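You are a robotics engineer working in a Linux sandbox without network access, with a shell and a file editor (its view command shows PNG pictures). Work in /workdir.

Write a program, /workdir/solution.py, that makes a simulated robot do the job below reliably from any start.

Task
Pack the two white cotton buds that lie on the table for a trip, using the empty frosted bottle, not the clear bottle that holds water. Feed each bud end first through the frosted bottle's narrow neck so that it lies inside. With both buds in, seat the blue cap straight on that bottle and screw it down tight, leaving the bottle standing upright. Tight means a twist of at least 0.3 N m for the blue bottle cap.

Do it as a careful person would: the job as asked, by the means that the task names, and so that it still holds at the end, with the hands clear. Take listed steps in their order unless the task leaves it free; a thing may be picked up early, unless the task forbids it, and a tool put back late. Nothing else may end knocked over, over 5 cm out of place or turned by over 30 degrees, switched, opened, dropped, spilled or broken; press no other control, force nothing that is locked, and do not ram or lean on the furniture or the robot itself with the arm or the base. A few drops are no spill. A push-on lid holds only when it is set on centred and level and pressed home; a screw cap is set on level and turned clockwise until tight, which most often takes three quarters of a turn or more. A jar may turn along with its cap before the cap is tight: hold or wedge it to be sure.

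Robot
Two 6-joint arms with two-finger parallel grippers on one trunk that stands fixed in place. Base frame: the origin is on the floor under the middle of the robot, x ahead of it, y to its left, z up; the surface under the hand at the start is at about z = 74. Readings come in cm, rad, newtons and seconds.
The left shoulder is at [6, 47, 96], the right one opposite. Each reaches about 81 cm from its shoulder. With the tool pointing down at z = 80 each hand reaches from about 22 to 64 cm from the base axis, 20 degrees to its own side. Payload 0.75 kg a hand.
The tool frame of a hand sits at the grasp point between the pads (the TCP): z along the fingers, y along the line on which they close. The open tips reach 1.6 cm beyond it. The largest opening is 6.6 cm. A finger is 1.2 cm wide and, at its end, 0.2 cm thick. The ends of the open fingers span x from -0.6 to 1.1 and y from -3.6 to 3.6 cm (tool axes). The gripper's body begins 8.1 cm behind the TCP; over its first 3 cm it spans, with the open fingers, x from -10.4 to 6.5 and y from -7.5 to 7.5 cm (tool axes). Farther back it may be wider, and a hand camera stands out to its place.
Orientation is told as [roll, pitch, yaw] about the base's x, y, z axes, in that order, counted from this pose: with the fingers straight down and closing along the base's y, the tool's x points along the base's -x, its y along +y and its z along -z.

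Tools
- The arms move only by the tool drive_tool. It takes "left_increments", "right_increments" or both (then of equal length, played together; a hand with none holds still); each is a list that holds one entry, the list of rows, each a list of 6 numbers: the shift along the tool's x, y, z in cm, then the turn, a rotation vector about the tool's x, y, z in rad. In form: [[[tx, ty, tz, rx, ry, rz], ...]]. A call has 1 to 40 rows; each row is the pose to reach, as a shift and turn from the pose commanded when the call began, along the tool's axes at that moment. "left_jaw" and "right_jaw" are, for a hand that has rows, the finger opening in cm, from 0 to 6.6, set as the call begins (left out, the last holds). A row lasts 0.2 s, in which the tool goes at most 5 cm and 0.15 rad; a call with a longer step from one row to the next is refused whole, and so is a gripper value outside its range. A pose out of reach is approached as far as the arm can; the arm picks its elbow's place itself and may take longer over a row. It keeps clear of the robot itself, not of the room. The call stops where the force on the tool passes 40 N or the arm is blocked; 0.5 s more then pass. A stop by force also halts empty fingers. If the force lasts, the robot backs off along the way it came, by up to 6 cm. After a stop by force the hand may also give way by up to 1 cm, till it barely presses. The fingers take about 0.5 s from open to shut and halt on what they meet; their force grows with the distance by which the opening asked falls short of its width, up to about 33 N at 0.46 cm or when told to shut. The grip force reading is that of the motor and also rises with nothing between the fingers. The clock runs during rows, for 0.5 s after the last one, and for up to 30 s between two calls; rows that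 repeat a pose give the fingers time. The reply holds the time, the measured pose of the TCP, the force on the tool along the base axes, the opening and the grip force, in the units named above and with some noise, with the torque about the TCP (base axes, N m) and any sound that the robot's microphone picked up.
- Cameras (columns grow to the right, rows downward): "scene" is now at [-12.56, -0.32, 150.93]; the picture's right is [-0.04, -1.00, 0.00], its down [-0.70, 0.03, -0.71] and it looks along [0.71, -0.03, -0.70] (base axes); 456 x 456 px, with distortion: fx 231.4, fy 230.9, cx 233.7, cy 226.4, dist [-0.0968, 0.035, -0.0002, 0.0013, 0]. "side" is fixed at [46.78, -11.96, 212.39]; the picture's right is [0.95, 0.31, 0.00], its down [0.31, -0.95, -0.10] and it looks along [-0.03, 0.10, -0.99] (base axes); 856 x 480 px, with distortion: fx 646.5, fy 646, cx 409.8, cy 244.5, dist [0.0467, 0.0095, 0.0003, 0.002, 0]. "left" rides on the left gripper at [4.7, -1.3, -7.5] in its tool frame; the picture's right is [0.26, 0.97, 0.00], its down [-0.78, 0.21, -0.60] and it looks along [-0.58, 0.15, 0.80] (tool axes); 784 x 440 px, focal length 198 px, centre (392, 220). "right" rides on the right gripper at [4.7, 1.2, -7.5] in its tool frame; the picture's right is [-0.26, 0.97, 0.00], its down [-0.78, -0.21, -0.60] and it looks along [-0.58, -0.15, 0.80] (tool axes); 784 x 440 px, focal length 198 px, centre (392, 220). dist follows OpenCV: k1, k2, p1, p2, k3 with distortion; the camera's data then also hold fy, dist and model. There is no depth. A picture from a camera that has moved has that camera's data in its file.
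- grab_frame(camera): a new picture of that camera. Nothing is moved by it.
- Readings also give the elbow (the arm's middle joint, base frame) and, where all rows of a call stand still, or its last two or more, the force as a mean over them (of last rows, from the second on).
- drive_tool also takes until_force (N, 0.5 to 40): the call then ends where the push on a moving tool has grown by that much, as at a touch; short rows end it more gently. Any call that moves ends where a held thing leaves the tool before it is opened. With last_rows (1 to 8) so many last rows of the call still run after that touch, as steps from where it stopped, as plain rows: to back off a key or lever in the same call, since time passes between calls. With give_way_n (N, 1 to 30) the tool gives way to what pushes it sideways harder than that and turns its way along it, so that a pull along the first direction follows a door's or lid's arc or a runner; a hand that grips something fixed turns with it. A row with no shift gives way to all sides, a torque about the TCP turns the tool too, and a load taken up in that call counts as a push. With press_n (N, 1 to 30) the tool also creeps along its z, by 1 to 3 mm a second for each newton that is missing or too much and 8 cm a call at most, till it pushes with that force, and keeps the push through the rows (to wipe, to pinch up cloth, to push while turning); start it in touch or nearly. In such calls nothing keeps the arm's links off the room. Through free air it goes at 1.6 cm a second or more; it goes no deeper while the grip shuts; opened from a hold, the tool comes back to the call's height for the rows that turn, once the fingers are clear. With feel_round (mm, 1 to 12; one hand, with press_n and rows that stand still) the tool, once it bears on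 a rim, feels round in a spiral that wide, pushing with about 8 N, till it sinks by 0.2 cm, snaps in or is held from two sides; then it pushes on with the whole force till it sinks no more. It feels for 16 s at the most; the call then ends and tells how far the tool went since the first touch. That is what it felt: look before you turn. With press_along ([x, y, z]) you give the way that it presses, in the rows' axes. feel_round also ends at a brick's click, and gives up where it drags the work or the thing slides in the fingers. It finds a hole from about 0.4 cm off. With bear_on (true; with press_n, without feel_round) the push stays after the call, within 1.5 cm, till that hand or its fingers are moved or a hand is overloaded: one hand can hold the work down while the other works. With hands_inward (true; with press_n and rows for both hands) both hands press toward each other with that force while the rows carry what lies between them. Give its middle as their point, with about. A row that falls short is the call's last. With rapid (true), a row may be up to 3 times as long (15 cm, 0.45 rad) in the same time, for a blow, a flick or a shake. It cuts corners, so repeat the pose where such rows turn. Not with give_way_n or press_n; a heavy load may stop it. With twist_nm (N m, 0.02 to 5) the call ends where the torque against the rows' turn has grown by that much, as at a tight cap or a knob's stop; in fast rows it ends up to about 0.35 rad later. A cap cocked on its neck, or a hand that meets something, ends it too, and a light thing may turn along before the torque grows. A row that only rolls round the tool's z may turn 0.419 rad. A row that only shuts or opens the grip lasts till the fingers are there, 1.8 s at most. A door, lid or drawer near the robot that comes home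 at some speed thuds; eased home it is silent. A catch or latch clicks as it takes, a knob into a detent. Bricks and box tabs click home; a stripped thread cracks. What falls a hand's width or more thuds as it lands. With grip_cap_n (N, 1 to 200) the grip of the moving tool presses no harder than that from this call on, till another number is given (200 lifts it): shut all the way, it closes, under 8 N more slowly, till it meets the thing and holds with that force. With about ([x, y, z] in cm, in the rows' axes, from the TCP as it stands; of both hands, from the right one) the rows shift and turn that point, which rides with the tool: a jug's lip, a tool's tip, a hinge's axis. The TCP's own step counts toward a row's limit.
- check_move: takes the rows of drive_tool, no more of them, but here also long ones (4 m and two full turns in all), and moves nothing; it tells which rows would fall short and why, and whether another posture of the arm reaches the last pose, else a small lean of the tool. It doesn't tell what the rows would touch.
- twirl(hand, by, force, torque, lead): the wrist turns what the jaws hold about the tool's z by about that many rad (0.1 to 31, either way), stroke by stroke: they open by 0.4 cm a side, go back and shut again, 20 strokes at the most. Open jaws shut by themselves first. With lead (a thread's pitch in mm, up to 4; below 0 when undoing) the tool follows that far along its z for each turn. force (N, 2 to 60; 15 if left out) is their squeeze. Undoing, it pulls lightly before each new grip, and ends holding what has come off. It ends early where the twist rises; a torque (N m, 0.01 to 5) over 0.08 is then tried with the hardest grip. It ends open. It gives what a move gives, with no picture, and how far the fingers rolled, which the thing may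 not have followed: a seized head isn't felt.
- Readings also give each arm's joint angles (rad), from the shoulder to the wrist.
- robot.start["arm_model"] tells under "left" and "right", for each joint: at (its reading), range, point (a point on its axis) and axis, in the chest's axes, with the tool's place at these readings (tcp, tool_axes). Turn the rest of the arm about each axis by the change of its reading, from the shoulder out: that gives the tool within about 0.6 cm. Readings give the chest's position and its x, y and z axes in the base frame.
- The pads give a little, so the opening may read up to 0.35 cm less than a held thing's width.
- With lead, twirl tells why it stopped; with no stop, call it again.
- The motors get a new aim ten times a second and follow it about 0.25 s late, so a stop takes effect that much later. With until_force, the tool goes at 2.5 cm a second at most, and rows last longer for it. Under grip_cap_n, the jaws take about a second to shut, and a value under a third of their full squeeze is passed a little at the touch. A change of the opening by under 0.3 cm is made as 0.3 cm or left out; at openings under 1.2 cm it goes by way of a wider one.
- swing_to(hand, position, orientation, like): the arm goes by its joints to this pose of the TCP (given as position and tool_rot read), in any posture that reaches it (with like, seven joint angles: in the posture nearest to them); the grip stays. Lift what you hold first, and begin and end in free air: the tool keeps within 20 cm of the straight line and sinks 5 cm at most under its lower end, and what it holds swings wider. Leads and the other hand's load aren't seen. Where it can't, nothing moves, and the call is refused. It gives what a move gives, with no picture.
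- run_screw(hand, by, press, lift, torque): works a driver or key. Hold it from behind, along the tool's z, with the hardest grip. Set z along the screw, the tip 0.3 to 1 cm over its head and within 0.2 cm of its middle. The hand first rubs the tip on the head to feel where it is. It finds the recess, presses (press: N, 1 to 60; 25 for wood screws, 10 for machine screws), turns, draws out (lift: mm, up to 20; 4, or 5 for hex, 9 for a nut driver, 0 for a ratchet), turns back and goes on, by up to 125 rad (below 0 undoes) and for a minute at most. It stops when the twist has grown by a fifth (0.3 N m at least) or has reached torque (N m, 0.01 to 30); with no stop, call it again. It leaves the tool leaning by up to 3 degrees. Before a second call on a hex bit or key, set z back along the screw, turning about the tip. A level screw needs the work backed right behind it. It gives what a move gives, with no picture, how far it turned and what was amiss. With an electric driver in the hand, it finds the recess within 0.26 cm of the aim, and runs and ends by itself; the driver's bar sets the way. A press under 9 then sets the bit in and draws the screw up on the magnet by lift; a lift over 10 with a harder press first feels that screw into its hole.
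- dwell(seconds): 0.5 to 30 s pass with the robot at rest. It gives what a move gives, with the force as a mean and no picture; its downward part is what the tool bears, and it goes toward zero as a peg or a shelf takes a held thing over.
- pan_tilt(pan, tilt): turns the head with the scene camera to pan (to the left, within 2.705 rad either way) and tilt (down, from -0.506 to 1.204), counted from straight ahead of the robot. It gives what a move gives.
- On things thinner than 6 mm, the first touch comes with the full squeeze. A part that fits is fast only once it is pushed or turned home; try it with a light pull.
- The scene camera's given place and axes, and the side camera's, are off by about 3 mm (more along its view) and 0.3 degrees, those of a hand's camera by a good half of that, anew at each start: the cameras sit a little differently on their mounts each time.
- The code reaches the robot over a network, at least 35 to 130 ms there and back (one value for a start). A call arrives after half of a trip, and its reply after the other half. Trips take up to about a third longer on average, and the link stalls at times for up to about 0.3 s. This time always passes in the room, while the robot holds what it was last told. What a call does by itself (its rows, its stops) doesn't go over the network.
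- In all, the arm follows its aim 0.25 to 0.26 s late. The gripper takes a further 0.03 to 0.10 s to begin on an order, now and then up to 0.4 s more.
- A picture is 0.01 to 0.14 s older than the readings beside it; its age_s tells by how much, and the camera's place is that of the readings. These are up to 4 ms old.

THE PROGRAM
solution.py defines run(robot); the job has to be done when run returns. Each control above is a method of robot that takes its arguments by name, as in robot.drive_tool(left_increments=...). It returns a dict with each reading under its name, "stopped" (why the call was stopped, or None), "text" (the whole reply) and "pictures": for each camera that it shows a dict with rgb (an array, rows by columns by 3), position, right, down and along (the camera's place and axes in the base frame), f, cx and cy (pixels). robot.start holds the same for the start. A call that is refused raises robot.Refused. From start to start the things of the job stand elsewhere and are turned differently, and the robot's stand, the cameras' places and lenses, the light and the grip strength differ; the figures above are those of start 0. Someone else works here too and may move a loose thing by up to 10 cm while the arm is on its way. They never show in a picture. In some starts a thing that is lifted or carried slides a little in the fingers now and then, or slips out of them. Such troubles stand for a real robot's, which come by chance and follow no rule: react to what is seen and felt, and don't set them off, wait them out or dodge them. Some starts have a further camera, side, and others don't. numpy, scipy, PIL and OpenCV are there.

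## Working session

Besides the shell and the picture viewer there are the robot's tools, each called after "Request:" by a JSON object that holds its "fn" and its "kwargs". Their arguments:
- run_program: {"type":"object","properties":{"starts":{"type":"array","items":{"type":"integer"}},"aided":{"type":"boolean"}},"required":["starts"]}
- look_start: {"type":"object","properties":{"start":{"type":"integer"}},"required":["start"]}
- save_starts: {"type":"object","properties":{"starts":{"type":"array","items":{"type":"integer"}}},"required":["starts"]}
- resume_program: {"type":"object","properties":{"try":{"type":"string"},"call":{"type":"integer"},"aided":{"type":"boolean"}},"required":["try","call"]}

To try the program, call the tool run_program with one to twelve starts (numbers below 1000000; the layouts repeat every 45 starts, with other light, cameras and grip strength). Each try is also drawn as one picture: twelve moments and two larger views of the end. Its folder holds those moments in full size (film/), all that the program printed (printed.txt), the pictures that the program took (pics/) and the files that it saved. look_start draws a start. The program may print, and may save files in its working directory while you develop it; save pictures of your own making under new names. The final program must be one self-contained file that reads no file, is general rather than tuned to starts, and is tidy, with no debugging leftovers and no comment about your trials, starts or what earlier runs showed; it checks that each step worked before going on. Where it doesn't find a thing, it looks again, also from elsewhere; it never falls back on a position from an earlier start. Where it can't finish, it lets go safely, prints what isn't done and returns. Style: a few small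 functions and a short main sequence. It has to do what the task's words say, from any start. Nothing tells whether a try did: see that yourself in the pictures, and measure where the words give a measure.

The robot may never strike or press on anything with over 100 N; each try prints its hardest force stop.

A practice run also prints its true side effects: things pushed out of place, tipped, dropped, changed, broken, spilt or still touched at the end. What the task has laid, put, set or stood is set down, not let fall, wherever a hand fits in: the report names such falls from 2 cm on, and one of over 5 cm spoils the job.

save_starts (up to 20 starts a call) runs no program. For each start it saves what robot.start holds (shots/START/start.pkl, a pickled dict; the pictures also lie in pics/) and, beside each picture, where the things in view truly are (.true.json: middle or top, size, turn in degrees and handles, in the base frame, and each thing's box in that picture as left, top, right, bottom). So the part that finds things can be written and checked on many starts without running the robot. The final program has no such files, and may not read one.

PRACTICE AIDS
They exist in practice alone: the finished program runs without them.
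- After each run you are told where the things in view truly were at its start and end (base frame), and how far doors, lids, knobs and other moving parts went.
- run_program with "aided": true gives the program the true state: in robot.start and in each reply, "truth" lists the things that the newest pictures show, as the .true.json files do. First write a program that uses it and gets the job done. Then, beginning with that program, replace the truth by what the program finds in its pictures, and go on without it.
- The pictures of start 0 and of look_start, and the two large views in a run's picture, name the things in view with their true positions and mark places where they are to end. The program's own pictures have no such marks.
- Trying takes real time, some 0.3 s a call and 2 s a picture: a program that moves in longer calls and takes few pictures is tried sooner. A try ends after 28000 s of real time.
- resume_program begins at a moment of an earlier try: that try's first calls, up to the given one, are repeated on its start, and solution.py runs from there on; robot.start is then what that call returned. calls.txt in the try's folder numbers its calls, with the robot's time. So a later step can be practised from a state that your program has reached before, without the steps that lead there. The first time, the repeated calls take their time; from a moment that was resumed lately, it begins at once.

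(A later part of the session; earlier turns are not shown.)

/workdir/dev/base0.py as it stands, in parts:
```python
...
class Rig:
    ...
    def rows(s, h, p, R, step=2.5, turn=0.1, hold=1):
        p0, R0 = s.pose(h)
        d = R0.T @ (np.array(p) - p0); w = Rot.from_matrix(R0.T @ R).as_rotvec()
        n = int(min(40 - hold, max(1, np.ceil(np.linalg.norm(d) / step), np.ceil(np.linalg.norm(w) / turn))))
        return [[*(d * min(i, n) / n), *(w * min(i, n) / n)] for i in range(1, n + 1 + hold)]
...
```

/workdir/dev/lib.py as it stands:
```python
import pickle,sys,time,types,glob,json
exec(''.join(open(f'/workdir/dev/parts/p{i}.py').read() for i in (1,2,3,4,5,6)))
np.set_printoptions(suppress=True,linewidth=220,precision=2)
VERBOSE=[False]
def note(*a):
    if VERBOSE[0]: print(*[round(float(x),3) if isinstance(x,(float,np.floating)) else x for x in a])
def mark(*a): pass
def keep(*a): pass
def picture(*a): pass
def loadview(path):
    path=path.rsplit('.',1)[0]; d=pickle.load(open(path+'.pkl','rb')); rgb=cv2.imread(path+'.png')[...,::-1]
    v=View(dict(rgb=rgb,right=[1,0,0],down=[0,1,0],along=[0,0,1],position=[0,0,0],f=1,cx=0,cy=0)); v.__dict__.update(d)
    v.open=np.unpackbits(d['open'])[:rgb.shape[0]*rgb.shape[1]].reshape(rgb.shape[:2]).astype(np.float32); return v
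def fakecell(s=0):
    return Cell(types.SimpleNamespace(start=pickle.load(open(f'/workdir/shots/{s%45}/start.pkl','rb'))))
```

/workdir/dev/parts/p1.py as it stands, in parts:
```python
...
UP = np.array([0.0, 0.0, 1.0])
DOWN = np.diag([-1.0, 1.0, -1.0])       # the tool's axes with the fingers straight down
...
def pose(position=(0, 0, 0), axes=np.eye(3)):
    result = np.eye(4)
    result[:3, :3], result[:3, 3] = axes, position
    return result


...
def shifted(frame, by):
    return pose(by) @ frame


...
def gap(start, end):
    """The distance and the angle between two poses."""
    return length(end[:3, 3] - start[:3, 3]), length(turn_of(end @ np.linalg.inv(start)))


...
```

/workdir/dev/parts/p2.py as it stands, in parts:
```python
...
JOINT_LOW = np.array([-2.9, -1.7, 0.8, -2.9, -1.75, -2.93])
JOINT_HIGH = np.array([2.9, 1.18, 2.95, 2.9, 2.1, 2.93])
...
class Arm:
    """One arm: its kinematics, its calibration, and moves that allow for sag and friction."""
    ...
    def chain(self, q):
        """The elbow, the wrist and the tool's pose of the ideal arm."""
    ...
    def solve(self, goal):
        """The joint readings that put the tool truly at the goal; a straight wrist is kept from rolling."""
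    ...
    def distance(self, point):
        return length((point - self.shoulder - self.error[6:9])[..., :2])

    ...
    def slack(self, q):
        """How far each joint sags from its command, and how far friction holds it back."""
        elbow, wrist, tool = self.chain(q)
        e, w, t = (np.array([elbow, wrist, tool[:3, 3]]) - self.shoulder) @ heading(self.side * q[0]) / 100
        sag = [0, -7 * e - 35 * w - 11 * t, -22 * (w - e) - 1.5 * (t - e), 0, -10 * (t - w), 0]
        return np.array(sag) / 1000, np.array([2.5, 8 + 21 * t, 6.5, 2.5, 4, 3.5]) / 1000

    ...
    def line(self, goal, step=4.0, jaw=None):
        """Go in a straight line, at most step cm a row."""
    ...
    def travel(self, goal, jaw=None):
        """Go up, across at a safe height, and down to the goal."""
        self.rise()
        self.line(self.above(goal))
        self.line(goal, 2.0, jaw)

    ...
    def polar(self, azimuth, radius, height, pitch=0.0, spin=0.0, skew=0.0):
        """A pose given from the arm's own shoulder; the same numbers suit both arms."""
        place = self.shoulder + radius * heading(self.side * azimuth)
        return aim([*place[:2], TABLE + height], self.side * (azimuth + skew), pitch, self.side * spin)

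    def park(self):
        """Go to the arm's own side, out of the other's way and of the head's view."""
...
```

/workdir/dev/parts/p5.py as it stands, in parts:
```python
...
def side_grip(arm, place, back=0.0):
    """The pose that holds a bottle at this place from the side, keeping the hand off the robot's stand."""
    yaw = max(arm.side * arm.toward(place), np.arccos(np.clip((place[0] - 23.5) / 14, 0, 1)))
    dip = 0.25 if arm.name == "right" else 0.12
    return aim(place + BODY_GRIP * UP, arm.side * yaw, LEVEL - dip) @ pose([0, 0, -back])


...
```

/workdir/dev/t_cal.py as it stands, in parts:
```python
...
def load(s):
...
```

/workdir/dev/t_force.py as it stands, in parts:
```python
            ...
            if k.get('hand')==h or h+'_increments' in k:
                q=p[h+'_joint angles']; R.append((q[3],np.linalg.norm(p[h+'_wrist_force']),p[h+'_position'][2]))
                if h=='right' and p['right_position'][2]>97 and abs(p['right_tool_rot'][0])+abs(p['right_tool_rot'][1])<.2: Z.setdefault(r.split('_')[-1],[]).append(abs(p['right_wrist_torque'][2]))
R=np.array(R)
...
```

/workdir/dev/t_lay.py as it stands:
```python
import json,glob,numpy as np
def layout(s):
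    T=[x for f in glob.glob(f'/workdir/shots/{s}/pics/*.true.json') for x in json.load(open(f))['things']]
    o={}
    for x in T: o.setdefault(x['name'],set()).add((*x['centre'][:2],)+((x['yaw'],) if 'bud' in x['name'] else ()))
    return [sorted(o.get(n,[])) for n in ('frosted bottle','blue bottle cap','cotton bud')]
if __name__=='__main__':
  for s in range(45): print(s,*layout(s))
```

```bash
cd /workdir/dev; cat > t_dry.py <<'E'
from lib import *
from t_lay import layout
def fake(cell):
    L=cell.link; L.readings=dict(L.readings); L.worst=np.zeros(4)
    def put(arm,q):
        T=arm.chain(q)[2]; L.readings.update({arm.name+'_joint angles':np.insert(q,2,0),arm.name+'_position':T[:3,3],arm.name+'_tool_rot':Rotation.from_matrix(T[:3,:3]@DOWN).as_euler('xyz')})
    def drive(arm,rows,jaw=None,**o):
        Q=[arm.aimed]+rows; P=[arm.chain(q)[2] for q in Q]
        g=np.max([gap(a,b) for a,b in zip(P,P[1:])],0); lim=max((JOINT_LOW-Q).max(),(Q-JOINT_HIGH).max())
        L.worst=np.maximum(L.worst,[*g,abs(np.diff(Q,axis=0)).max(),lim]); arm.aimed=rows[-1]; put(arm,rows[-1]-arm.slack(rows[-1])[0])
    def swing(arm,goal):
        q=arm.solve(goal); put(arm,q); arm.aimed=q+arm.slack(q)[0]; arm.adrift=False
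    Arm.drive,Arm.swing=drive,swing
rng=np.random.default_rng(0)
for s in range(45):
    c=fakecell(s); fake(c); b=c.bottle=np.array([*layout(s)[0][0],74.]); arm=c.right if 38<c.right.distance(b)<75 else c.left
    arm.error[:6]=np.radians([1,.5,.4,3,3,3.5])*rng.normal(size=6)*.7
    arm.swing(arm.polar(0,28,38)); arm.travel(side_grip(arm,b,6.5)); arm.line(side_grip(arm,b),.7); arm.line(shifted(side_grip(arm,b),1.6*UP),.5)
    for p in ([45,-15,74.],[34.5,-2,74.],b): arm.line(shifted(side_grip(arm,np.array(p)),1.6*UP),1.2)
    e=gap(arm.pose,shifted(side_grip(arm,b),1.6*UP)); arm.line(arm.pose@pose([0,0,-6.5]),1); arm.park(); w=c.link.worst
    if w[0]>4.9 or w[1]>.135 or w[2]>.22 or w[3]>.05 or e[0]>.3: print(s,b[:2],arm.name,w,np.array(e))
E
OMP_NUM_THREADS=1 python t_dry.py
```

```text
0 [ 62.5 -16.5] right [2.86 0.11 0.14 0.  ] [1.23 0.02]
1 [49.  -9.7] right [2.81 0.11 0.14 0.  ] [1.01 0.02]
2 [54.3  4.9] right [2.95 0.11 0.1  0.  ] [1.45 0.02]
3 [55.9 -2.8] right [2.87 0.11 0.12 0.  ] [1.31 0.02]
4 [ 40.  -15.4] right [2.85 0.12 0.17 0.  ] [0.73 0.02]
5 [52.8  1.4] right [2.92 0.11 0.11 0.  ] [1.33 0.02]
6 [51.4  7.5] right [2.9  0.11 0.1  0.  ] [1.45 0.02]
7 [ 48.8 -16.6] right [2.73 0.11 0.16 0.  ] [0.32 0.01]
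8 [30.9 -9.2] right [2.9  0.11 0.17 0.  ] [0.7  0.02]
9 [52.2  0.8] right [2.92 0.1  0.11 0.  ] [1.3  0.02]
10 [44.3 -0.5] right [2.85 0.11 0.12 0.  ] [1.11 0.02]
11 [48.6  2. ] right [2.87 0.09 0.11 0.  ] [1.25 0.02]
12 [39.8 -9.4] right [2.84 0.11 0.16 0.  ] [0.83 0.02]
13 [50.5 -4.8] right [2.84 0.11 0.12 0.  ] [1.14 0.02]
14 [33.2  1. ] right [2.82 0.11 0.12 0.  ] [0.96 0.02]
15 [40.7  8.5] right [2.86 0.11 0.11 0.  ] [1.27 0.02]
16 [ 68.6 -17. ] right [2.87 0.1  0.13 0.  ] [1.4  0.02]
17 [ 44.6 -16.7] right [2.84 0.11 0.17 0.  ] [0.79 0.02]
18 [63.3 -6.6] right [3.02 0.12 0.12 0.  ] [1.42 0.02]
19 [37.3  4.7] right [2.88 0.11 0.12 0.  ] [1.12 0.02]
20 [38.7  5.5] right [2.85 0.1  0.11 0.  ] [1.16 0.02]
21 [46.5  2.4] right [2.85 0.11 0.11 0.  ] [1.22 0.02]
22 [56.2 -6.3] right [2.88 0.11 0.13 0.  ] [1.25 0.02]
23 [ 50.8 -10.2] right [2.83 0.11 0.14 0.  ] [1.05 0.02]
24 [ 43.8 -21.7] right [2.84 0.12 0.18 0.  ] [0.71 0.01]
25 [ 61.  -10.7] right [2.86 0.11 0.13 0.  ] [1.28 0.02]
26 [35.  10.2] right [2.85 0.1  0.1  0.  ] [1.23 0.02]
27 [26.  -3.5] right [3.02 0.11 0.15 0.  ] [0.74 0.01]
28 [ 37.2 -10.9] right [2.86 0.12 0.16 0.  ] [0.76 0.02]
29 [44.7  1.6] right [2.89 0.1  0.12 0.  ] [1.16 0.02]
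30 [50.9  2.4] right [2.93 0.1  0.11 0.  ] [1.31 0.02]
31 [48.1  8.2] right [2.87 0.1  0.1  0.  ] [1.39 0.02]
32 [43.7  2.5] right [2.85 0.1  0.11 0.  ] [1.16 0.02]
33 [40.8  7.2] right [2.85 0.1  0.11 0.  ] [1.23 0.02]
34 [51.8  8. ] right [2.9 0.1 0.1 0. ] [1.47 0.02]
35 [ 48.1 -13.3] right [2.8  0.12 0.15 0.  ] [0.93 0.02]
36 [51.4 10.3] right [3.14 0.11 0.1  0.  ] [1.52 0.02]
37 [47.7 -3.8] right [2.87 0.1  0.13 0.  ] [1.1  0.02]
38 [41.2 10.6] right [2.87 0.11 0.1  0.  ] [1.34 0.02]
39 [30.7 -4. ] right [2.81 0.1  0.15 0.  ] [0.79 0.02]
40 [30.  13.1] right [2.87 0.1  0.1  0.  ] [1.25 0.02]
41 [49.2 -3. ] right [2.84 0.11 0.12 0.  ] [1.15 0.02]
42 [ 31.5 -13.9] right [2.62 0.12 0.19 0.  ] [0.63 0.01]
43 [ 38.  -14.6] right [2.86 0.12 0.18 0.  ] [0.71 0.02]
44 [41.8 -3.6] right [2.81 0.11 0.13 0.  ] [0.99 0.02]
```

Request:
{"fn": "run_program", "kwargs": {"starts": [46,106,47,66,85,87,65,49,45,72,70,88], "aided": true}}

```text
start 46: the program ran to its end; ended at 372 s after 224 calls; force stops 0; side effects: none; picture: runs/012_start46/film.png
truly, at the start (base frame, cm): cotton bud middle [54.5, -0.5, 74.2], turned 122.0 degrees; frosted bottle middle [49.0, -9.7, 82.1], turned -31.0 degrees; cotton bud middle [58.2, 8.7, 74.2], turned -145.0 degrees; blue bottle cap middle [53.4, -18.0, 74.8], turned -180.0 degrees
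truly, at the end (base frame, cm): cotton bud middle [39.8, -8.1, 77.9], turned 167.0 degrees; frosted bottle middle [40.9, -8.5, 82.1], turned -27.0 degrees; cotton bud middle [59.4, 7.1, 74.2], turned -130.0 degrees; battery middle [50.5, -56.0, 74.5], turned 90.0 degrees; battery middle [53.0, -56.0, 74.5], turned -100.0 degrees; used battery box middle [48.0, -65.5, 76.2], turned -180.0 degrees
truly, parts that move: wipe pack lid turns from 0 (shut) to 150 (open) degrees: -0 at the start, -0 to -0 on the way, -0 at the end
the left arm fell short: stopped in row 7 (left hand): the held thing left the tool
the fingers did not shut on the bud
the thing to pick is not where it was seen
the fingers did not shut on the bud
the thing to pick is out of reach
a cotton bud was not found
the thing to pick is out of reach
the thing to pick is out of reach
Not done: packing the second bud, checking that no bud is left out, screwing the cap on, putting the bottle back

start 106: the program ran to its end; ended at 573 s after 306 calls; force stops 1, the hardest at 40 N; side effects: frosted bottle was pushed out of place; picture: runs/012_start106/film.png
truly, at the start (base frame, cm): cotton bud middle [54.4, -2.8, 74.2], turned -171.0 degrees; frosted bottle middle [68.6, -17.0, 82.1], turned 150.0 degrees; cotton bud middle [59.1, 4.9, 74.2], turned -5.0 degrees; blue bottle cap middle [54.6, -18.0, 74.8], turned -180.0 degrees
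truly, at the end (base frame, cm): cotton bud middle [48.5, -1.9, 74.2], turned -171.0 degrees; frosted bottle middle [34.3, -7.9, 82.1], turned -169.0 degrees; cotton bud middle [34.9, -8.7, 77.8], turned 132.0 degrees; battery middle [50.5, -56.0, 74.5], turned 90.0 degrees; battery middle [53.0, -56.0, 74.5], turned -100.0 degrees; used battery box middle [48.0, -65.5, 76.2], turned -180.0 degrees
truly, parts that move: wipe pack lid turns from 0 (shut) to 150 (open) degrees: -0 at the start, -0 to -0 on the way, -0 at the end
the hand could not be brought over the thing to pick
the thing to pick is not where it was seen
the thing to pick is not where it was seen
a cotton bud was not found
the hand could not be brought over the thing to pick
the fingers did not shut on the bud
the left arm fell short: stopped in row 1 (left hand): the force on the tool passed its limit at 40 N (the readings are from after the stop)
Not done: packing the second bud, checking that no bud is left out, screwing the cap on, putting the bottle back

start 47: the program ran to its end; ended at 494 s after 288 calls; force stops 0; side effects: none; picture: runs/012_start47/film.png
truly, at the start (base frame, cm): cotton bud middle [42.1, 10.6, 74.2], turned 109.0 degrees; frosted bottle middle [54.3, 4.9, 82.1], turned -162.0 degrees; cotton bud middle [63.4, 27.8, 74.2], turned -83.0 degrees; blue bottle cap middle [49.7, -8.0, 74.8], turned 180.0 degrees
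truly, at the end (base frame, cm): cotton bud middle [53.2, 2.9, 78.0], turned 55.0 degrees; frosted bottle middle [53.8, 4.2, 82.1], turned -149.0 degrees; cotton bud middle [53.9, 3.0, 77.9], turned 77.0 degrees; used battery box middle [48.0, -55.5, 76.2], turned 180.0 degrees; battery middle [50.5, -46.0, 74.5], turned 90.0 degrees; battery middle [53.0, -46.0, 74.5], turned -100.0 degrees
truly, parts that move: wipe pack lid turns from 0 (shut) to 150 (open) degrees: -0 at the start, -0 to -0 on the way, -0 at the end
Both buds are in the bottle and the cap is tight.

start 66: the program ran to its end; ended at 496 s after 287 calls; force stops 0; side effects: none; picture: runs/012_start66/film.png
truly, at the start (base frame, cm): cotton bud middle [53.7, 15.6, 74.2], turned -88.0 degrees; frosted bottle middle [46.5, 2.4, 82.1], turned 2.0 degrees; cotton bud middle [47.2, 28.6, 74.2], turned -152.0 degrees; blue bottle cap middle [40.0, 1.0, 74.8], turned -180.0 degrees
truly, at the end (base frame, cm): cotton bud middle [46.9, -12.7, 77.2], turned -162.0 degrees; frosted bottle middle [46.7, -12.4, 82.1], turned 12.0 degrees; cotton bud middle [47.5, -11.6, 77.9], turned -123.0 degrees; blue bottle cap middle [46.7, -12.4, 89.9], turned 49.0 degrees; used battery box middle [53.0, -60.5, 76.2], turned -180.0 degrees; battery middle [55.5, -51.0, 74.5], turned 90.0 degrees; battery middle [58.0, -51.0, 74.5], turned -100.0 degrees
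truly, parts that move: wipe pack lid turns from 0 (shut) to 150 (open) degrees: -0 at the start, -0 to -0 on the way, -0 at the end
the fingers did not shut on the bud
the left arm fell short: stopped in row 11 (left hand): the held thing left the tool
Both buds are in the bottle and the cap is tight.

start 85: the program ran to its end; ended at 442 s after 257 calls; force stops 0; side effects: none; picture: runs/012_start85/film.png
truly, at the start (base frame, cm): cotton bud middle [47.9, 13.4, 74.2], turned 85.0 degrees; frosted bottle middle [30.0, 13.1, 82.1], turned 30.0 degrees; cotton bud middle [45.0, 35.7, 74.2], turned -39.0 degrees
truly, at the end (base frame, cm): cotton bud middle [29.9, 14.5, 78.0], turned -85.0 degrees; frosted bottle middle [30.2, 13.1, 82.1], turned 40.0 degrees; cotton bud middle [31.6, 12.6, 78.0], turned -18.0 degrees; blue bottle cap middle [30.2, 13.1, 89.9], turned 67.0 degrees; battery middle [50.5, -56.0, 74.5], turned 90.0 degrees; battery middle [53.0, -56.0, 74.5], turned -100.0 degrees; used battery box middle [48.0, -65.5, 76.2], turned -180.0 degrees
truly, parts that move: wipe pack lid turns from 0 (shut) to 150 (open) degrees: -0 at the start, -0 to -0 on the way, -0 at the end
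Both buds are in the bottle and the cap is tight.

start 87: the program ran to its end; ended at 485 s after 290 calls; force stops 0; side effects: none; picture: runs/012_start87/film.png
truly, at the start (base frame, cm): cotton bud middle [40.0, -7.3, 74.2], turned -125.0 degrees; frosted bottle middle [31.5, -13.9, 82.1], turned 6.0 degrees; cotton bud middle [25.3, 1.0, 74.2], turned 158.0 degrees; blue bottle cap middle [35.0, -31.2, 74.8], turned -180.0 degrees
truly, at the end (base frame, cm): cotton bud middle [38.1, -17.5, 77.9], turned -59.0 degrees; frosted bottle middle [38.7, -18.5, 82.1], turned -8.0 degrees; cotton bud middle [21.0, 8.7, 74.2], turned 153.0 degrees; blue bottle cap middle [35.0, -31.2, 74.8], turned -180.0 degrees; battery middle [50.5, -56.0, 74.5], turned 90.0 degrees; battery middle [53.0, -56.0, 74.5], turned -100.0 degrees; used battery box middle [48.0, -65.5, 76.2], turned -180.0 degrees
truly, parts that move: wipe pack lid turns from 0 (shut) to 150 (open) degrees: -0 at the start, -0 to -0 on the way, -0 at the end
the fingers did not shut on the bud
the left arm fell short: out of reach
the left arm fell short: out of reach
the thing to pick is not where it was seen
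the thing to pick is not where it was seen
the thing to pick is not where it was seen
the thing to pick is not where it was seen
the thing to pick is not where it was seen
Not done: packing the second bud, checking that no bud is left out, screwing the cap on, putting the bottle back

start 65: the program ran to its end; ended at 420 s after 240 calls; force stops 0; side effects: none; picture: runs/012_start65/film.png
truly, at the start (base frame, cm): cotton bud middle [47.3, 7.5, 74.2], turned 172.0 degrees; frosted bottle middle [38.7, 5.5, 82.1], turned 6.0 degrees; cotton bud middle [35.3, 22.0, 74.2], turned -18.0 degrees; blue bottle cap middle [40.8, -13.0, 74.8], turned -180.0 degrees
truly, at the end (base frame, cm): cotton bud middle [34.2, -2.5, 90.9], turned -33.0 degrees; frosted bottle middle [33.1, -1.5, 82.1], turned 10.0 degrees; cotton bud middle [32.7, -0.1, 78.0], turned 95.0 degrees; battery middle [50.5, -51.0, 74.5], turned 90.0 degrees; used battery box middle [48.0, -60.5, 76.2], turned -180.0 degrees; battery middle [53.0, -51.0, 74.5], turned -100.0 degrees
truly, parts that move: wipe pack lid turns from 0 (shut) to 150 (open) degrees: -0 at the start, -0 to -0 on the way, -0 at the end
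Both buds are in the bottle and the cap is tight.

start 49: the program ran to its end; ended at 565 s after 326 calls; force stops 0; side effects: none; picture: runs/012_start49/film.png
truly, at the start (base frame, cm): cotton bud middle [46.2, 15.2, 74.2], turned 118.0 degrees; frosted bottle middle [40.0, -15.4, 82.1], turned 55.0 degrees; cotton bud middle [30.8, 20.7, 74.2], turned 158.0 degrees; blue bottle cap middle [31.2, -13.0, 74.8], turned -180.0 degrees; white bottle cap middle [56.2, 2.0, 74.8], turned -180.0 degrees
truly, at the end (base frame, cm): cotton bud middle [40.4, -15.6, 77.7], turned -15.0 degrees; frosted bottle middle [39.5, -15.5, 82.1], turned 77.0 degrees; cotton bud middle [38.5, -14.8, 77.9], turned -70.0 degrees; blue bottle cap middle [39.5, -15.5, 89.9], turned 160.0 degrees; used battery box middle [53.0, -60.5, 76.2], turned -180.0 degrees; battery middle [55.5, -51.0, 74.5], turned 90.0 degrees
truly, parts that move: wipe pack lid turns from 0 (shut) to 150 (open) degrees: -0 at the start, -0 to -0 on the way, -0 at the end
the left arm fell short: stopped in row 17 (left hand): the held thing left the tool
the left arm fell short: stopped in row 11 (left hand): the held thing left the tool
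the left arm fell short: stopped in row 7 (left hand): the held thing left the tool
Both buds are in the bottle and the cap is tight.

start 45: the program ran to its end; ended at 620 s after 346 calls; force stops 1, the hardest at 40 N; side effects: none; picture: runs/012_start45/film.png
truly, at the start (base frame, cm): cotton bud middle [48.7, -3.8, 74.2], turned 92.0 degrees; frosted bottle middle [62.5, -16.5, 82.1], turned -78.0 degrees; cotton bud middle [53.5, 16.1, 74.2], turned 40.0 degrees; blue bottle cap middle [50.8, -18.0, 74.8], turned 180.0 degrees
truly, at the end (base frame, cm): cotton bud middle [61.5, -17.2, 77.8], turned 156.0 degrees; frosted bottle middle [62.7, -16.8, 82.1], turned -64.0 degrees; cotton bud middle [63.5, -15.8, 77.9], turned 63.0 degrees; battery middle [50.5, -56.0, 74.5], turned 90.0 degrees; battery middle [53.0, -56.0, 74.5], turned -100.0 degrees; used battery box middle [48.0, -65.5, 76.2], turned 180.0 degrees
truly, parts that move: wipe pack lid turns from 0 (shut) to 150 (open) degrees: -0 at the start, -0 to -0 on the way, -0 at the end
the fingers did not shut on the bud
the left arm fell short: stopped in row 1 (left hand): the force on the tool passed its limit at 40 N (the readings are from after the stop)
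the left arm fell short: stopped in row 7 (left hand): the held thing left the tool
Both buds are in the bottle and the cap is tight.

start 72: the program ran to its end; ended at 440 s after 262 calls; force stops 0; side effects: none; picture: runs/012_start72/film.png
truly, at the start (base frame, cm): cotton bud middle [42.9, 7.9, 74.2], turned 117.0 degrees; frosted bottle middle [26.0, -3.5, 82.1], turned -86.0 degrees; cotton bud middle [30.7, 20.6, 74.2], turned 51.0 degrees; blue bottle cap middle [29.9, -13.0, 74.8], turned 180.0 degrees; white bottle cap middle [54.9, 2.0, 74.8], turned 180.0 degrees
truly, at the end (base frame, cm): cotton bud middle [24.9, -2.7, 78.0], turned -40.0 degrees; frosted bottle middle [26.0, -3.7, 82.1], turned -66.0 degrees; cotton bud middle [26.0, -3.7, 77.1], turned -66.0 degrees; battery middle [50.5, -51.0, 74.5], turned 90.0 degrees; used battery box middle [48.0, -60.5, 76.2], turned 180.0 degrees; battery middle [53.0, -51.0, 74.5], turned -100.0 degrees
truly, parts that move: wipe pack lid turns from 0 (shut) to 150 (open) degrees: -0 at the start, -0 to -0 on the way, -0 at the end
Both buds are in the bottle and the cap is tight.

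start 70: the program ran to its end; ended at 582 s after 328 calls; force stops 0; side effects: none; picture: runs/012_start70/film.png
truly, at the start (base frame, cm): cotton bud middle [61.1, 10.1, 74.2], turned 114.0 degrees; frosted bottle middle [61.0, -10.7, 82.1], turned 139.0 degrees; cotton bud middle [51.6, 21.8, 74.2], turned -72.0 degrees
truly, at the end (base frame, cm): cotton bud middle [60.8, -11.0, 77.9], turned -114.0 degrees; frosted bottle middle [61.2, -10.4, 82.1], turned 139.0 degrees; cotton bud middle [60.6, -11.6, 77.9], turned -104.0 degrees; battery middle [50.5, -51.0, 74.5], turned 90.0 degrees; used battery box middle [48.0, -60.5, 76.2], turned 180.0 degrees; battery middle [53.0, -51.0, 74.5], turned -100.0 degrees
truly, parts that move: wipe pack lid turns from 0 (shut) to 150 (open) degrees: -0 at the start, -0 to -0 on the way, -0 at the end
the left arm fell short: stopped in row 13 (left hand): the held thing left the tool
Both buds are in the bottle and the cap is tight.

start 88: the program ran to its end; ended at 525 s after 297 calls; force stops 1, the hardest at 40 N; side effects: none; picture: runs/012_start88/film.png
truly, at the start (base frame, cm): cotton bud middle [27.4, 7.1, 74.2], turned 72.0 degrees; frosted bottle middle [38.0, -14.6, 82.1], turned -100.0 degrees; cotton bud middle [26.3, 17.1, 74.2], turned 0.0 degrees; blue bottle cap middle [26.5, -13.0, 74.8], turned -180.0 degrees; white bottle cap middle [51.5, 2.0, 74.8], turned -180.0 degrees
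truly, at the end (base frame, cm): cotton bud middle [37.8, -14.7, 77.2], turned 150.0 degrees; frosted bottle middle [38.0, -14.3, 82.1], turned -100.0 degrees; cotton bud middle [37.7, -13.9, 77.2], turned 31.0 degrees; blue bottle cap middle [38.0, -14.3, 89.9], turned -131.0 degrees; used battery box middle [53.0, -60.5, 76.2], turned -180.0 degrees; battery middle [55.5, -51.0, 74.5], turned 90.0 degrees; battery middle [58.0, -51.0, 74.5], turned -100.0 degrees
truly, parts that move: wipe pack lid turns from 0 (shut) to 150 (open) degrees: -0 at the start, -0 to -0 on the way, -0 at the end
the left arm fell short: stopped in row 1 (left hand): the force on the tool passed its limit at 40 N (the readings are from after the stop)
the left arm fell short: stopped in row 7 (left hand): the held thing left the tool
the left arm fell short: stopped in row 10 (left hand): the held thing left the tool
the left arm fell short: stopped in row 12 (left hand): the held thing left the tool
Both buds are in the bottle and the cap is tight.
```

```bash
cd /workdir/dev; ./lg 012_start65 'STEP|hover|on table|pinched|held\?|miss|>>|view.*(left|right)' 150 | sed -n '1,60p' | sed -e 's/cap \[[^]]*\] y[-0-9.]*//' -e 's/ y[-0-9.]*$//' | sed -n '/second bud/,/screwing/p'
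```

```text
 171.2 #102 STEP packing the second bud
 186.4 #109 view 031_left  bud [47.3, 7.5] bud [33.7, -1.4, 77.9] t105 bottle [33.7, -2.6, 82.1]
 186.4 #109 hover left 0.165 0.006 [45.53 7.48 75.6 ] [ 0. 0. -1.] [ 0.78 0.99 0.99 -0.01 1.18 -2.49]
 194.4 #115 view 032_left  bud [47.3, 7.5] bud [33.7, -1.4, 77.9] t105 bottle [33.7, -2.6, 82.1]
 197.1 #116 on table [ 0.01 -0.15 0.02] [-1.5, 0.5, 10.1]
 198.9 #117 pinched [ 0.19 -0.01 0.04] 0.37 32.9
 202.2 #120 view 033_left  bud [47.1, 7.4, 77.5] t1 bud [33.7, -1.4, 77.9] t105 bottle [33.7, -2.6, 82.1]
 202.2 #120 held? 1.054 [0.] [-0.01] 4.95 [5.73 0.03 1.37] [ 1. 0. -0.]
 219.5 #126 view 034_right  bud [30.4, 2.7, 96.7] t90 bud [33.7, -1.4, 77.9] t105 bottle [33.7, -2.6, 82.1]
 226.4 #131 view 035_right  bud [33.5, -3.0, 96.5] t91 bud [33.7, -1.4, 77.9] t105 bottle [33.7, -2.6, 82.1]
 226.4 #131 held? 1.293 [0.04] [-0.18] 4.85 [ 5.95 -0. 1.52] [ 1. -0. 0.01]
 226.4 #131 miss [ 0.03 -0.21 18.51] [ 0. -0.01 -1. ]
 229.4 #132 >> drive_tool stopped in row 8 (left hand): the held thing left the tool
 230.5 #134 view 036_right  bud [41.6, -14.2, 75.8] bud [33.7, -1.4, 77.9] t105 bottle [33.7, -2.6, 82.1]
 233.8 #137 view 037_right  bud [41.6, -14.2, 75.8] bud [33.7, -1.4, 77.9] t105 bottle [33.7, -2.6, 82.1]
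 245.5 #142 STEP checking that no bud is left out
 251.2 #147 view 040_right  bud [41.6, -14.2, 75.8] bud [33.7, -1.4, 77.9] t105 bottle [33.7, -2.6, 82.1]
 253.6 #148 STEP screwing the cap on
```

```bash
cd /workdir/dev; python sheet.py 012_start65 35:240,0,560,260,1.2 36:240,0,560,260,1.2 40 39:150,100,350,300,2; ./lc 012_start65 'view|cap|pressed|stroke' 150 | head -30 | cut -c1-130; grep -E "view 04[1-9]" ../runs/012_start65/log.txt | sed -e 's/  */ /g' | cut -c1-160 | head -4
```

```text
 253.6 #148 STEP screwing the cap on
 253.6 #149 view 041_scene bottle [33.7, -2.6, 82.1] y7.0
 260.0 #152 view 042_right cap [40.8, -13.0, 74.8] y-180.0 bottle [33.7, -2.6, 82.1] y7.0
 260.0 #152 cap on? -0.097 14.602 0.724
 262.4 #154 view 043_scene bottle [33.7, -2.6, 82.1] y7.0
 262.4 #154 cap? [ 41. -13.4 74. ] 0.991 [ 41.28 -13.33 74. ] 1.0 0.042
 262.4 #155 view 044_scene bottle [33.7, -2.6, 82.1] y7.0
 272.3 #159 view 045_right cap [40.8, -13.0, 74.8] y-180.0 bottle [33.7, -2.6, 82.1] y7.0
 272.3 #159 cap? [ 40.88 -13.13 74. ] 0.979 [ 41.12 -13.43 74. ] 0.877 0.23
 275.6 #162 view 046_right cap [40.8, -13.0, 74.8] y-180.0 bottle [33.7, -2.6, 82.1] y7.0
 275.6 #162 cap? [ 41.32 -13.23 74. ] 0.987 [ 41.16 -13.45 74. ] 0.887 0.237
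 283.4 #166 cap grip 3.44 33.3 [0.01 0.05 0.05]
 305.7 #173 view 047_left cap [25.8, -15.5, 102.0] y88.0 bottle [33.7, -2.6, 82.1] y7.0
 317.8 #179 view 048_scene cap [25.7, -15.5, 102.1] y88.0 bottle [33.7, -2.6, 82.1] y7.0
 323.6 #183 view 049_scene cap [25.7, -15.5, 102.1] t1 y88.0 bottle [33.7, -2.6, 82.1] y7.0
 332.4 #188 view 050_right cap [29.0, -1.1, 95.3] y88.0 bottle [33.6, -2.6, 82.2] y7.0
 332.4 #188 held cap [-0.04 0.04 0. ] 0.528
 343.6 #196 view 051_right cap [33.3, -2.7, 91.9] y88.0 bottle [33.6, -2.7, 82.2] y7.0
 354.9 #205 view 052_right cap [33.3, -2.9, 91.8] y88.0 bottle [33.6, -2.7, 82.2] y7.0
 366.2 #208 pressed [ 0.01 0.52 -1.09] [3.8, 12.7, 7.2]
 367.3 #210 view 053_right cap [33.2, -2.4, 90.2] t1 y110.0 bottle [33.3, -2.4, 82.2] t1 y17.0
 388.2 #222 stroke True 14.954 2.182 [0.24, -0.23, 0.67]
 389.3 #224 view 054_right cap [33.2, -2.5, 90.0] t4 y-166.0 bottle [33.1, -2.0, 82.3] t4 y9.0
 417.8 #238 view 055_right cap [33.1, -1.5, 89.9] y-165.0 bottle [33.1, -1.5, 82.1] y10.0
 417.8 #238 cap on? 0.34 15.029 0.91
 420.1 #240 view 056_scene bottle [33.1, -1.5, 82.1] y10.0
 253.6 #149 view 041_scene bud [41.6, -14.2, 75.8] bud [33.7, -1.4, 77.9] t105 bottle [33.7, -2.6, 82.1] y7.0
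 260.0 #152 view 042_right cap [40.8, -13.0, 74.8] y-180.0 bud [41.6, -14.2, 75.8] bud [33.7, -1.4, 77.9] t105 bottle [33.7, -2.6, 82.1] y7.0
 262.4 #154 view 043_scene bud [41.6, -14.2, 75.8] bud [33.7, -1.4, 77.9] t105 bottle [33.7, -2.6, 82.1] y7.0
 262.4 #155 view 044_scene bud [41.6, -14.2, 75.8] bud [33.7, -1.4, 77.9] t105 bottle [33.7, -2.6, 82.1] y7.0
```

View /tmp/a.png

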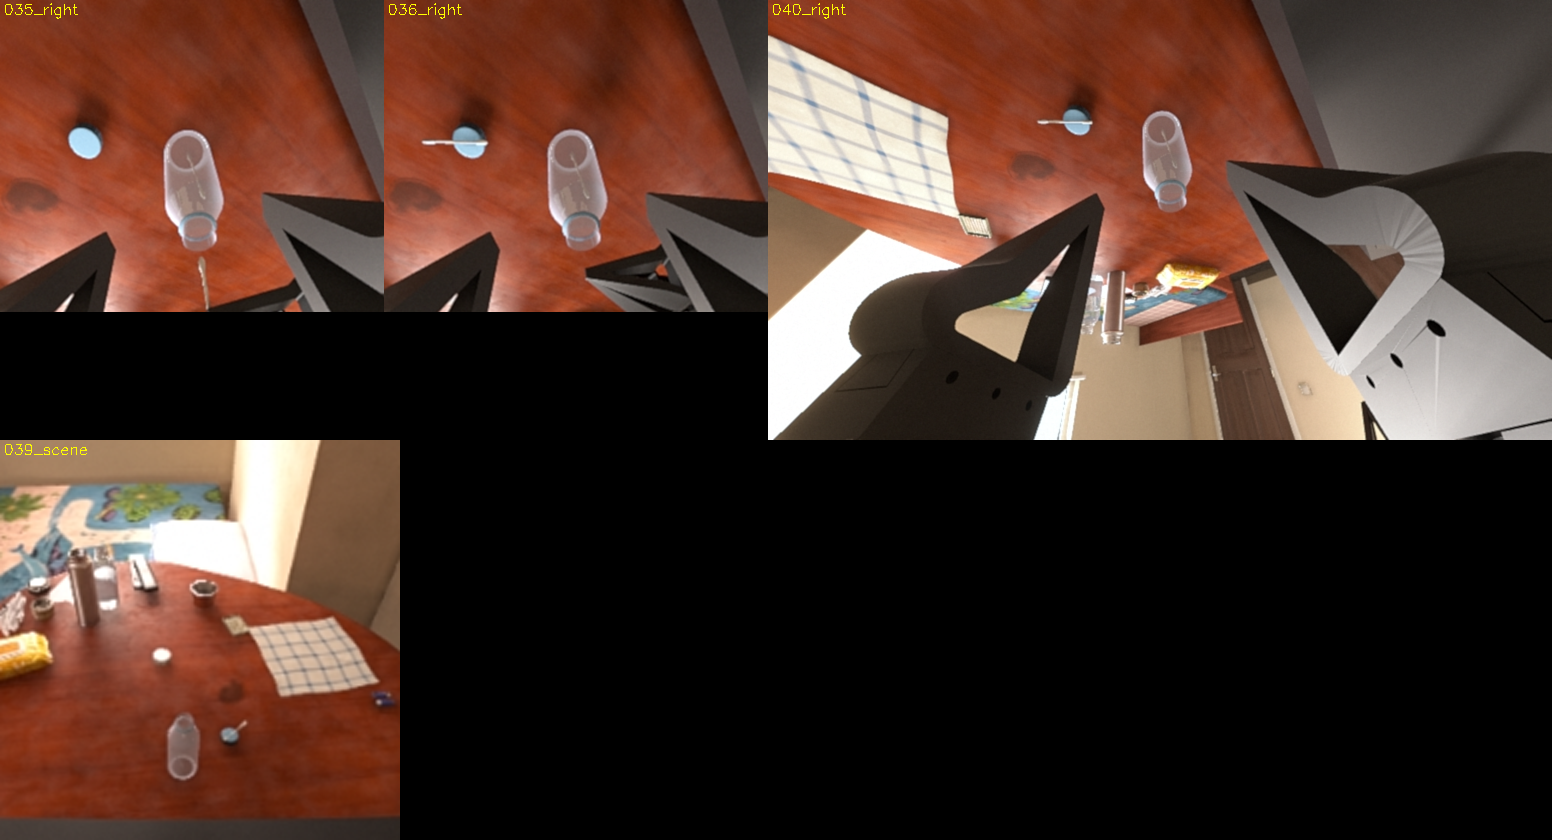

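```bash
cd /workdir/dev; cat > t_loss.py <<'E'
import glob,pickle,sys,numpy as np
for r in sorted(sum((glob.glob('/workdir/runs/'+a) for a in sys.argv[1:]),[])):
    L=pickle.load(open(r+'/log.pkl','rb')); h=None
    for i,(n,k,p) in enumerate(L):
        for hh in('left','right'):
            if k.get(hh+'_jaw')==0 and .1<p[hh+'_gripper_width']<.8: h,t0,W=hh,p['clock'],[]
        if h and 'clock' in p and h+'_gripper_width' in p:
            w=p[h+'_gripper_width']; lost='left the tool' in (p.get('stopped') or '')
            if lost or w>1 or w<.1:
                print(r[14:].replace('start',''),h[0],'LOST' if w<1 else 'ok  ',round(p['clock']-t0,1),' '.join('%d'%round(x*100) for x in W[:16]),'F',F); h=None
            else:
                F=p[h+'_finger_force']
                if h+'_increments' in k: W.append(w)
E
python t_loss.py '012*' '011*'
```

```text
011_2 l ok   33.8 38 38 38 38 38 38 38 38 38 38 F 27.0
011_2 l ok   35.9 34 34 34 34 34 34 34 34 34 34 F 26.6
011_20 l ok   30.8 36 36 36 36 36 36 36 36 F 33.0
011_20 l ok   33.4 36 36 36 36 36 36 36 36 F 32.8
011_21 l LOST 20.8 40 40 40 40 40 F 24.0
011_21 r ok   34.1 40 40 40 40 40 40 40 40 40 F 24.0
011_21 l ok   35.0 40 40 40 35 35 35 35 35 35 F 24.2
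011_24 r LOST 10.3 35 35 35 F 32.9
011_24 r ok   40.0 35 35 35 35 35 35 35 35 35 35 35 35 F 32.7
011_24 l ok   45.0 35 35 31 31 31 31 31 31 31 31 31 31 31 31 F 32.8
011_25 l LOST 9.4 38 38 36 F 32.7
011_25 l ok   35.0 38 38 38 33 33 33 33 33 33 33 F 32.9
011_25 l ok   46.6 33 33 33 33 33 33 33 33 33 33 33 33 33 33 33 33 F 33.0
011_36 l LOST 12.2 37 37 37 F 33.0
011_36 l ok   31.6 37 37 37 37 37 37 37 37 37 37 F 32.7
011_36 r ok   31.8 37 37 37 37 37 37 37 37 F 33.3
011_4 l ok   32.9 37 34 34 34 34 34 34 34 34 F 30.4
011_4 l ok   30.5 37 37 37 34 34 34 34 34 34 F 30.4
011_8 l ok   30.5 37 37 37 37 37 37 37 37 37 F 33.1
011_8 l ok   30.8 37 37 37 37 37 37 37 37 37 F 33.0
012_106 l ok   37.1 38 38 38 38 38 38 38 38 38 38 F 23.8
012_106 l ok   3.6 38 F 0.1
012_45 l ok   34.9 38 38 38 35 35 35 35 35 35 35 F 32.7
012_45 l ok   3.7 77 F 0.2
012_45 l LOST 6.6 38 38 F 33.0
012_45 l ok   33.4 38 38 38 32 32 32 32 32 F 33.1
012_46 l LOST 23.3 38 38 38 38 38 F 33.1
012_46 r ok   37.9 38 38 38 38 38 38 38 38 38 38 38 38 F 33.2
012_47 l ok   32.3 38 38 38 38 38 38 38 38 38 F 33.1
012_47 l ok   33.8 35 35 35 35 35 35 35 35 F 33.4
012_49 l LOST 11.2 38 38 38 F 30.9
012_49 l LOST 6.6 38 38 F 30.9
012_49 l LOST 5.9 38 38 F 31.1
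012_49 l ok   33.1 38 38 38 38 38 35 35 35 35 F 31.3
012_49 r ok   33.2 38 38 35 35 35 35 35 35 35 F 30.7
012_65 l ok   33.2 37 37 37 37 37 37 37 37 37 F 33.2
012_65 l LOST 30.5 37 37 37 37 37 37 37 37 F 33.2
012_66 l ok   33.6 37 37 37 34 34 34 34 34 34 F 33.4
012_66 l LOST 6.8 37 37 F 33.4
012_66 l ok   32.4 37 37 37 37 37 37 37 37 F 32.8
012_70 l LOST 10.4 40 40 40 F 24.6
012_70 l ok   33.5 40 40 32 32 32 32 32 32 32 F 24.9
012_70 l ok   39.2 40 40 32 32 32 32 32 32 32 32 F 25.1
012_72 l ok   30.3 38 38 34 34 34 34 34 34 F 24.6
012_72 l ok   29.1 38 38 38 38 38 38 38 38 F 24.8
012_85 l ok   31.2 38 38 38 38 38 38 38 38 F 33.0
012_85 l ok   33.4 38 38 38 38 38 38 38 38 38 38 F 32.5
012_87 r ok   33.5 39 39 39 39 39 39 39 39 39 F 23.6
012_88 l ok   3.7 47 F 3.4
012_88 l LOST 9.3 39 36 36 F 30.8
012_88 l LOST 6.7 39 36 F 31.6
012_88 r ok   33.3 39 36 36 36 36 36 36 36 F 31.0
012_88 l LOST 10.3 39 36 36 F 31.3
012_88 r ok   40.1 36 36 36 36 36 36 36 36 36 36 36 36 F 31.4
```

```bash
cd /workdir/dev; for r in 106 45 88 46 66 87; do echo == $r; ./lg 012_start$r 'hover|on table|pinched|TROUBLE|view.*(left|right) .*bud.*bud' 400 | grep -B4 -E "TROUBLE (the fingers|.*force|.*out of reach$)" | sed -e 's/cap \[[^]]*\] y[-0-9.]*//' -e 's/bottle .*//' | cut -c1-125 | grep -v '^--' | head -12; done
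```

```text
== 106
 468.2 #248 hover left 0.15 0.016 [45.69 -0.29 75.48] [ 0.05 -0.4 -0.91] [ 0.81 1. 1.04 0.3 0.8 -2.42]
 477.4 #255 view 070_left  bud [48.2, -0.2] bud [38.2, -5.1, 77.8] t66 
 480.1 #256 on table [ 0.2 -0.14 0.27] [-17.5, 19.2, 8.9]
 481.9 #257 pinched [ 0.16 -0.22 0.22] 0.0 18.7
 481.9 #257 TROUBLE the fingers did not shut on the bud 
 555.5 #296 view 080_left  bud [48.4, -1.3] t60 bud [34.9, -8.7, 77.8] t66 
 555.5 #296 hover left 0.251 0.013 [45.84 -1.44 75.48] [ 0.07 -0.4 -0.91] [ 0.83 1.02 0.98 0.26 0.81 -2.33]
 560.7 #300 view 081_left  bud [48.4, -1.3] t60 bud [34.9, -8.7, 77.8] t66 
 563.2 #301 on table [ 0.16 -0.08 0.28] [-17.7, 20.8, 10.0]
 564.0 #302 TROUBLE the left arm fell short: stopped in row 1 (left hand): the force on the tool passed its limit at 40 N (th
== 45
 128.0 #75 hover left 0.122 0.001 [52.32 14.43 75.6 ] [ 0. 0. -1.] [ 0.6 0.98 1.01 0.04 1.12 -1.77]
 131.7 #78 view 023_left  bud [48.7, -3.8] bud [48.0, 11.3] 
 134.5 #79 on table [ 0.07 -0.1 -0.05] [10.9, -6.7, 9.9]
 136.3 #80 pinched [ 0.06 -0.07 -0.06] 0.0 24.1
 136.3 #80 TROUBLE the fingers did not shut on the bud 
 227.1 #130 view 036_left  bud [48.7, -3.8] bud [40.1, -5.8, 77.9] t112 
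 227.1 #130 hover left 0.712 0.002 [48.87 -1.41 75.25] [ 0.02 -0.56 -0.83] [0.71 1.05 1.01 0.68 0.72 1.98]
 230.9 #133 view 037_left  bud [48.7, -3.8] bud [40.1, -5.8, 77.9] t112 
 233.5 #134 on table [0.23 0.04 0.21] [-17.8, 17.5, 11.7]
 234.3 #135 TROUBLE the left arm fell short: stopped in row 1 (left hand): the force on the tool passed its limit at 40 N (th
== 88
 75.5 #48 view 016_left  bud [27.4, 7.1] bud [26.3, 17.1] 
 75.5 #48 hover left 0.213 0.007 [27.14 5.4 75.6 ] [ 0. 0. -1.] [ 1.13 0.71 1.56 -0.04 0.86 -0.76]
 79.3 #51 view 017_left  bud [27.4, 7.1] bud [26.3, 17.1] 
 82.2 #52 on table [-0.04 0.11 0.25] [-4.7, 10.9, 18.9]
 83.1 #53 TROUBLE the left arm fell short: stopped in row 1 (left hand): the force on the tool passed its limit at 40 N (the 
== 46
 244.3 #138 hover left 0.152 0.016 [56.07 7.19 75.48] [ 0.23 -0.33 -0.91] [ 0.6 1.03 0.96 0.24 0.79 -2.01]
 248.0 #141 view 038_left  bud [39.8, -8.1, 77.9] t79 bud [58.2, 8.7] 
 250.4 #142 on table [ 0.11 -0.06 0.25] [-21.3, 14.9, 10.1]
 252.2 #143 pinched [ 0.2 -0.24 0.23] 0.0 24.3
 252.2 #143 TROUBLE the fingers did not shut on the bud 
 299.5 #170 hover left 0.179 0.005 [56.35 6.71 75.48] [ 0.24 -0.33 -0.91] [ 0.61 1.05 0.92 0.22 0.81 -1.95]
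 307.3 #176 view 047_left  bud [39.8, -8.1, 77.9] t79 bud [58.5, 8.3] 
 309.9 #177 on table [0.14 0.04 0.25] [-22.2, 16.5, 10.1]
 311.5 #178 pinched [ 0.14 -0.03 -0.17] 0.0 23.9
 311.5 #178 TROUBLE the fingers did not shut on the bud 
== 66
 118.8 #73 hover left 0.157 0.009 [48.84 29.66 75.6 ] [ 0. 0. -1.] [ 0.39 0.7 1.57 -0.03 0.89 0.91]
 122.4 #76 view 023_left  bud [53.7, 15.6] bud [40.0, 22.6] 
 125.1 #77 on table [ 0.03 0.07 -0.06] [0.6, 1.5, 11.4]
 126.9 #78 pinched [ 0.04 0.07 -0.07] 0.0 26.4
 126.9 #78 TROUBLE the fingers did not shut on the bud 
== 87
 113.9 #71 hover left 0.191 0.002 [27.31 0.81 75.6 ] [ 0. 0. -1.] [ 1.14 0.83 1.32 -0.02 1.02 0.75]
 117.5 #74 view 023_left  bud [40.0, -7.3] bud [21.0, 8.7] 
 120.3 #75 on table [-0.1 0.07 0.15] [-6.1, 11.8, 13.7]
 122.1 #76 pinched [-0.01 0.03 0.13] 0.0 18.1
 122.1 #76 TROUBLE the fingers did not shut on the bud 
```

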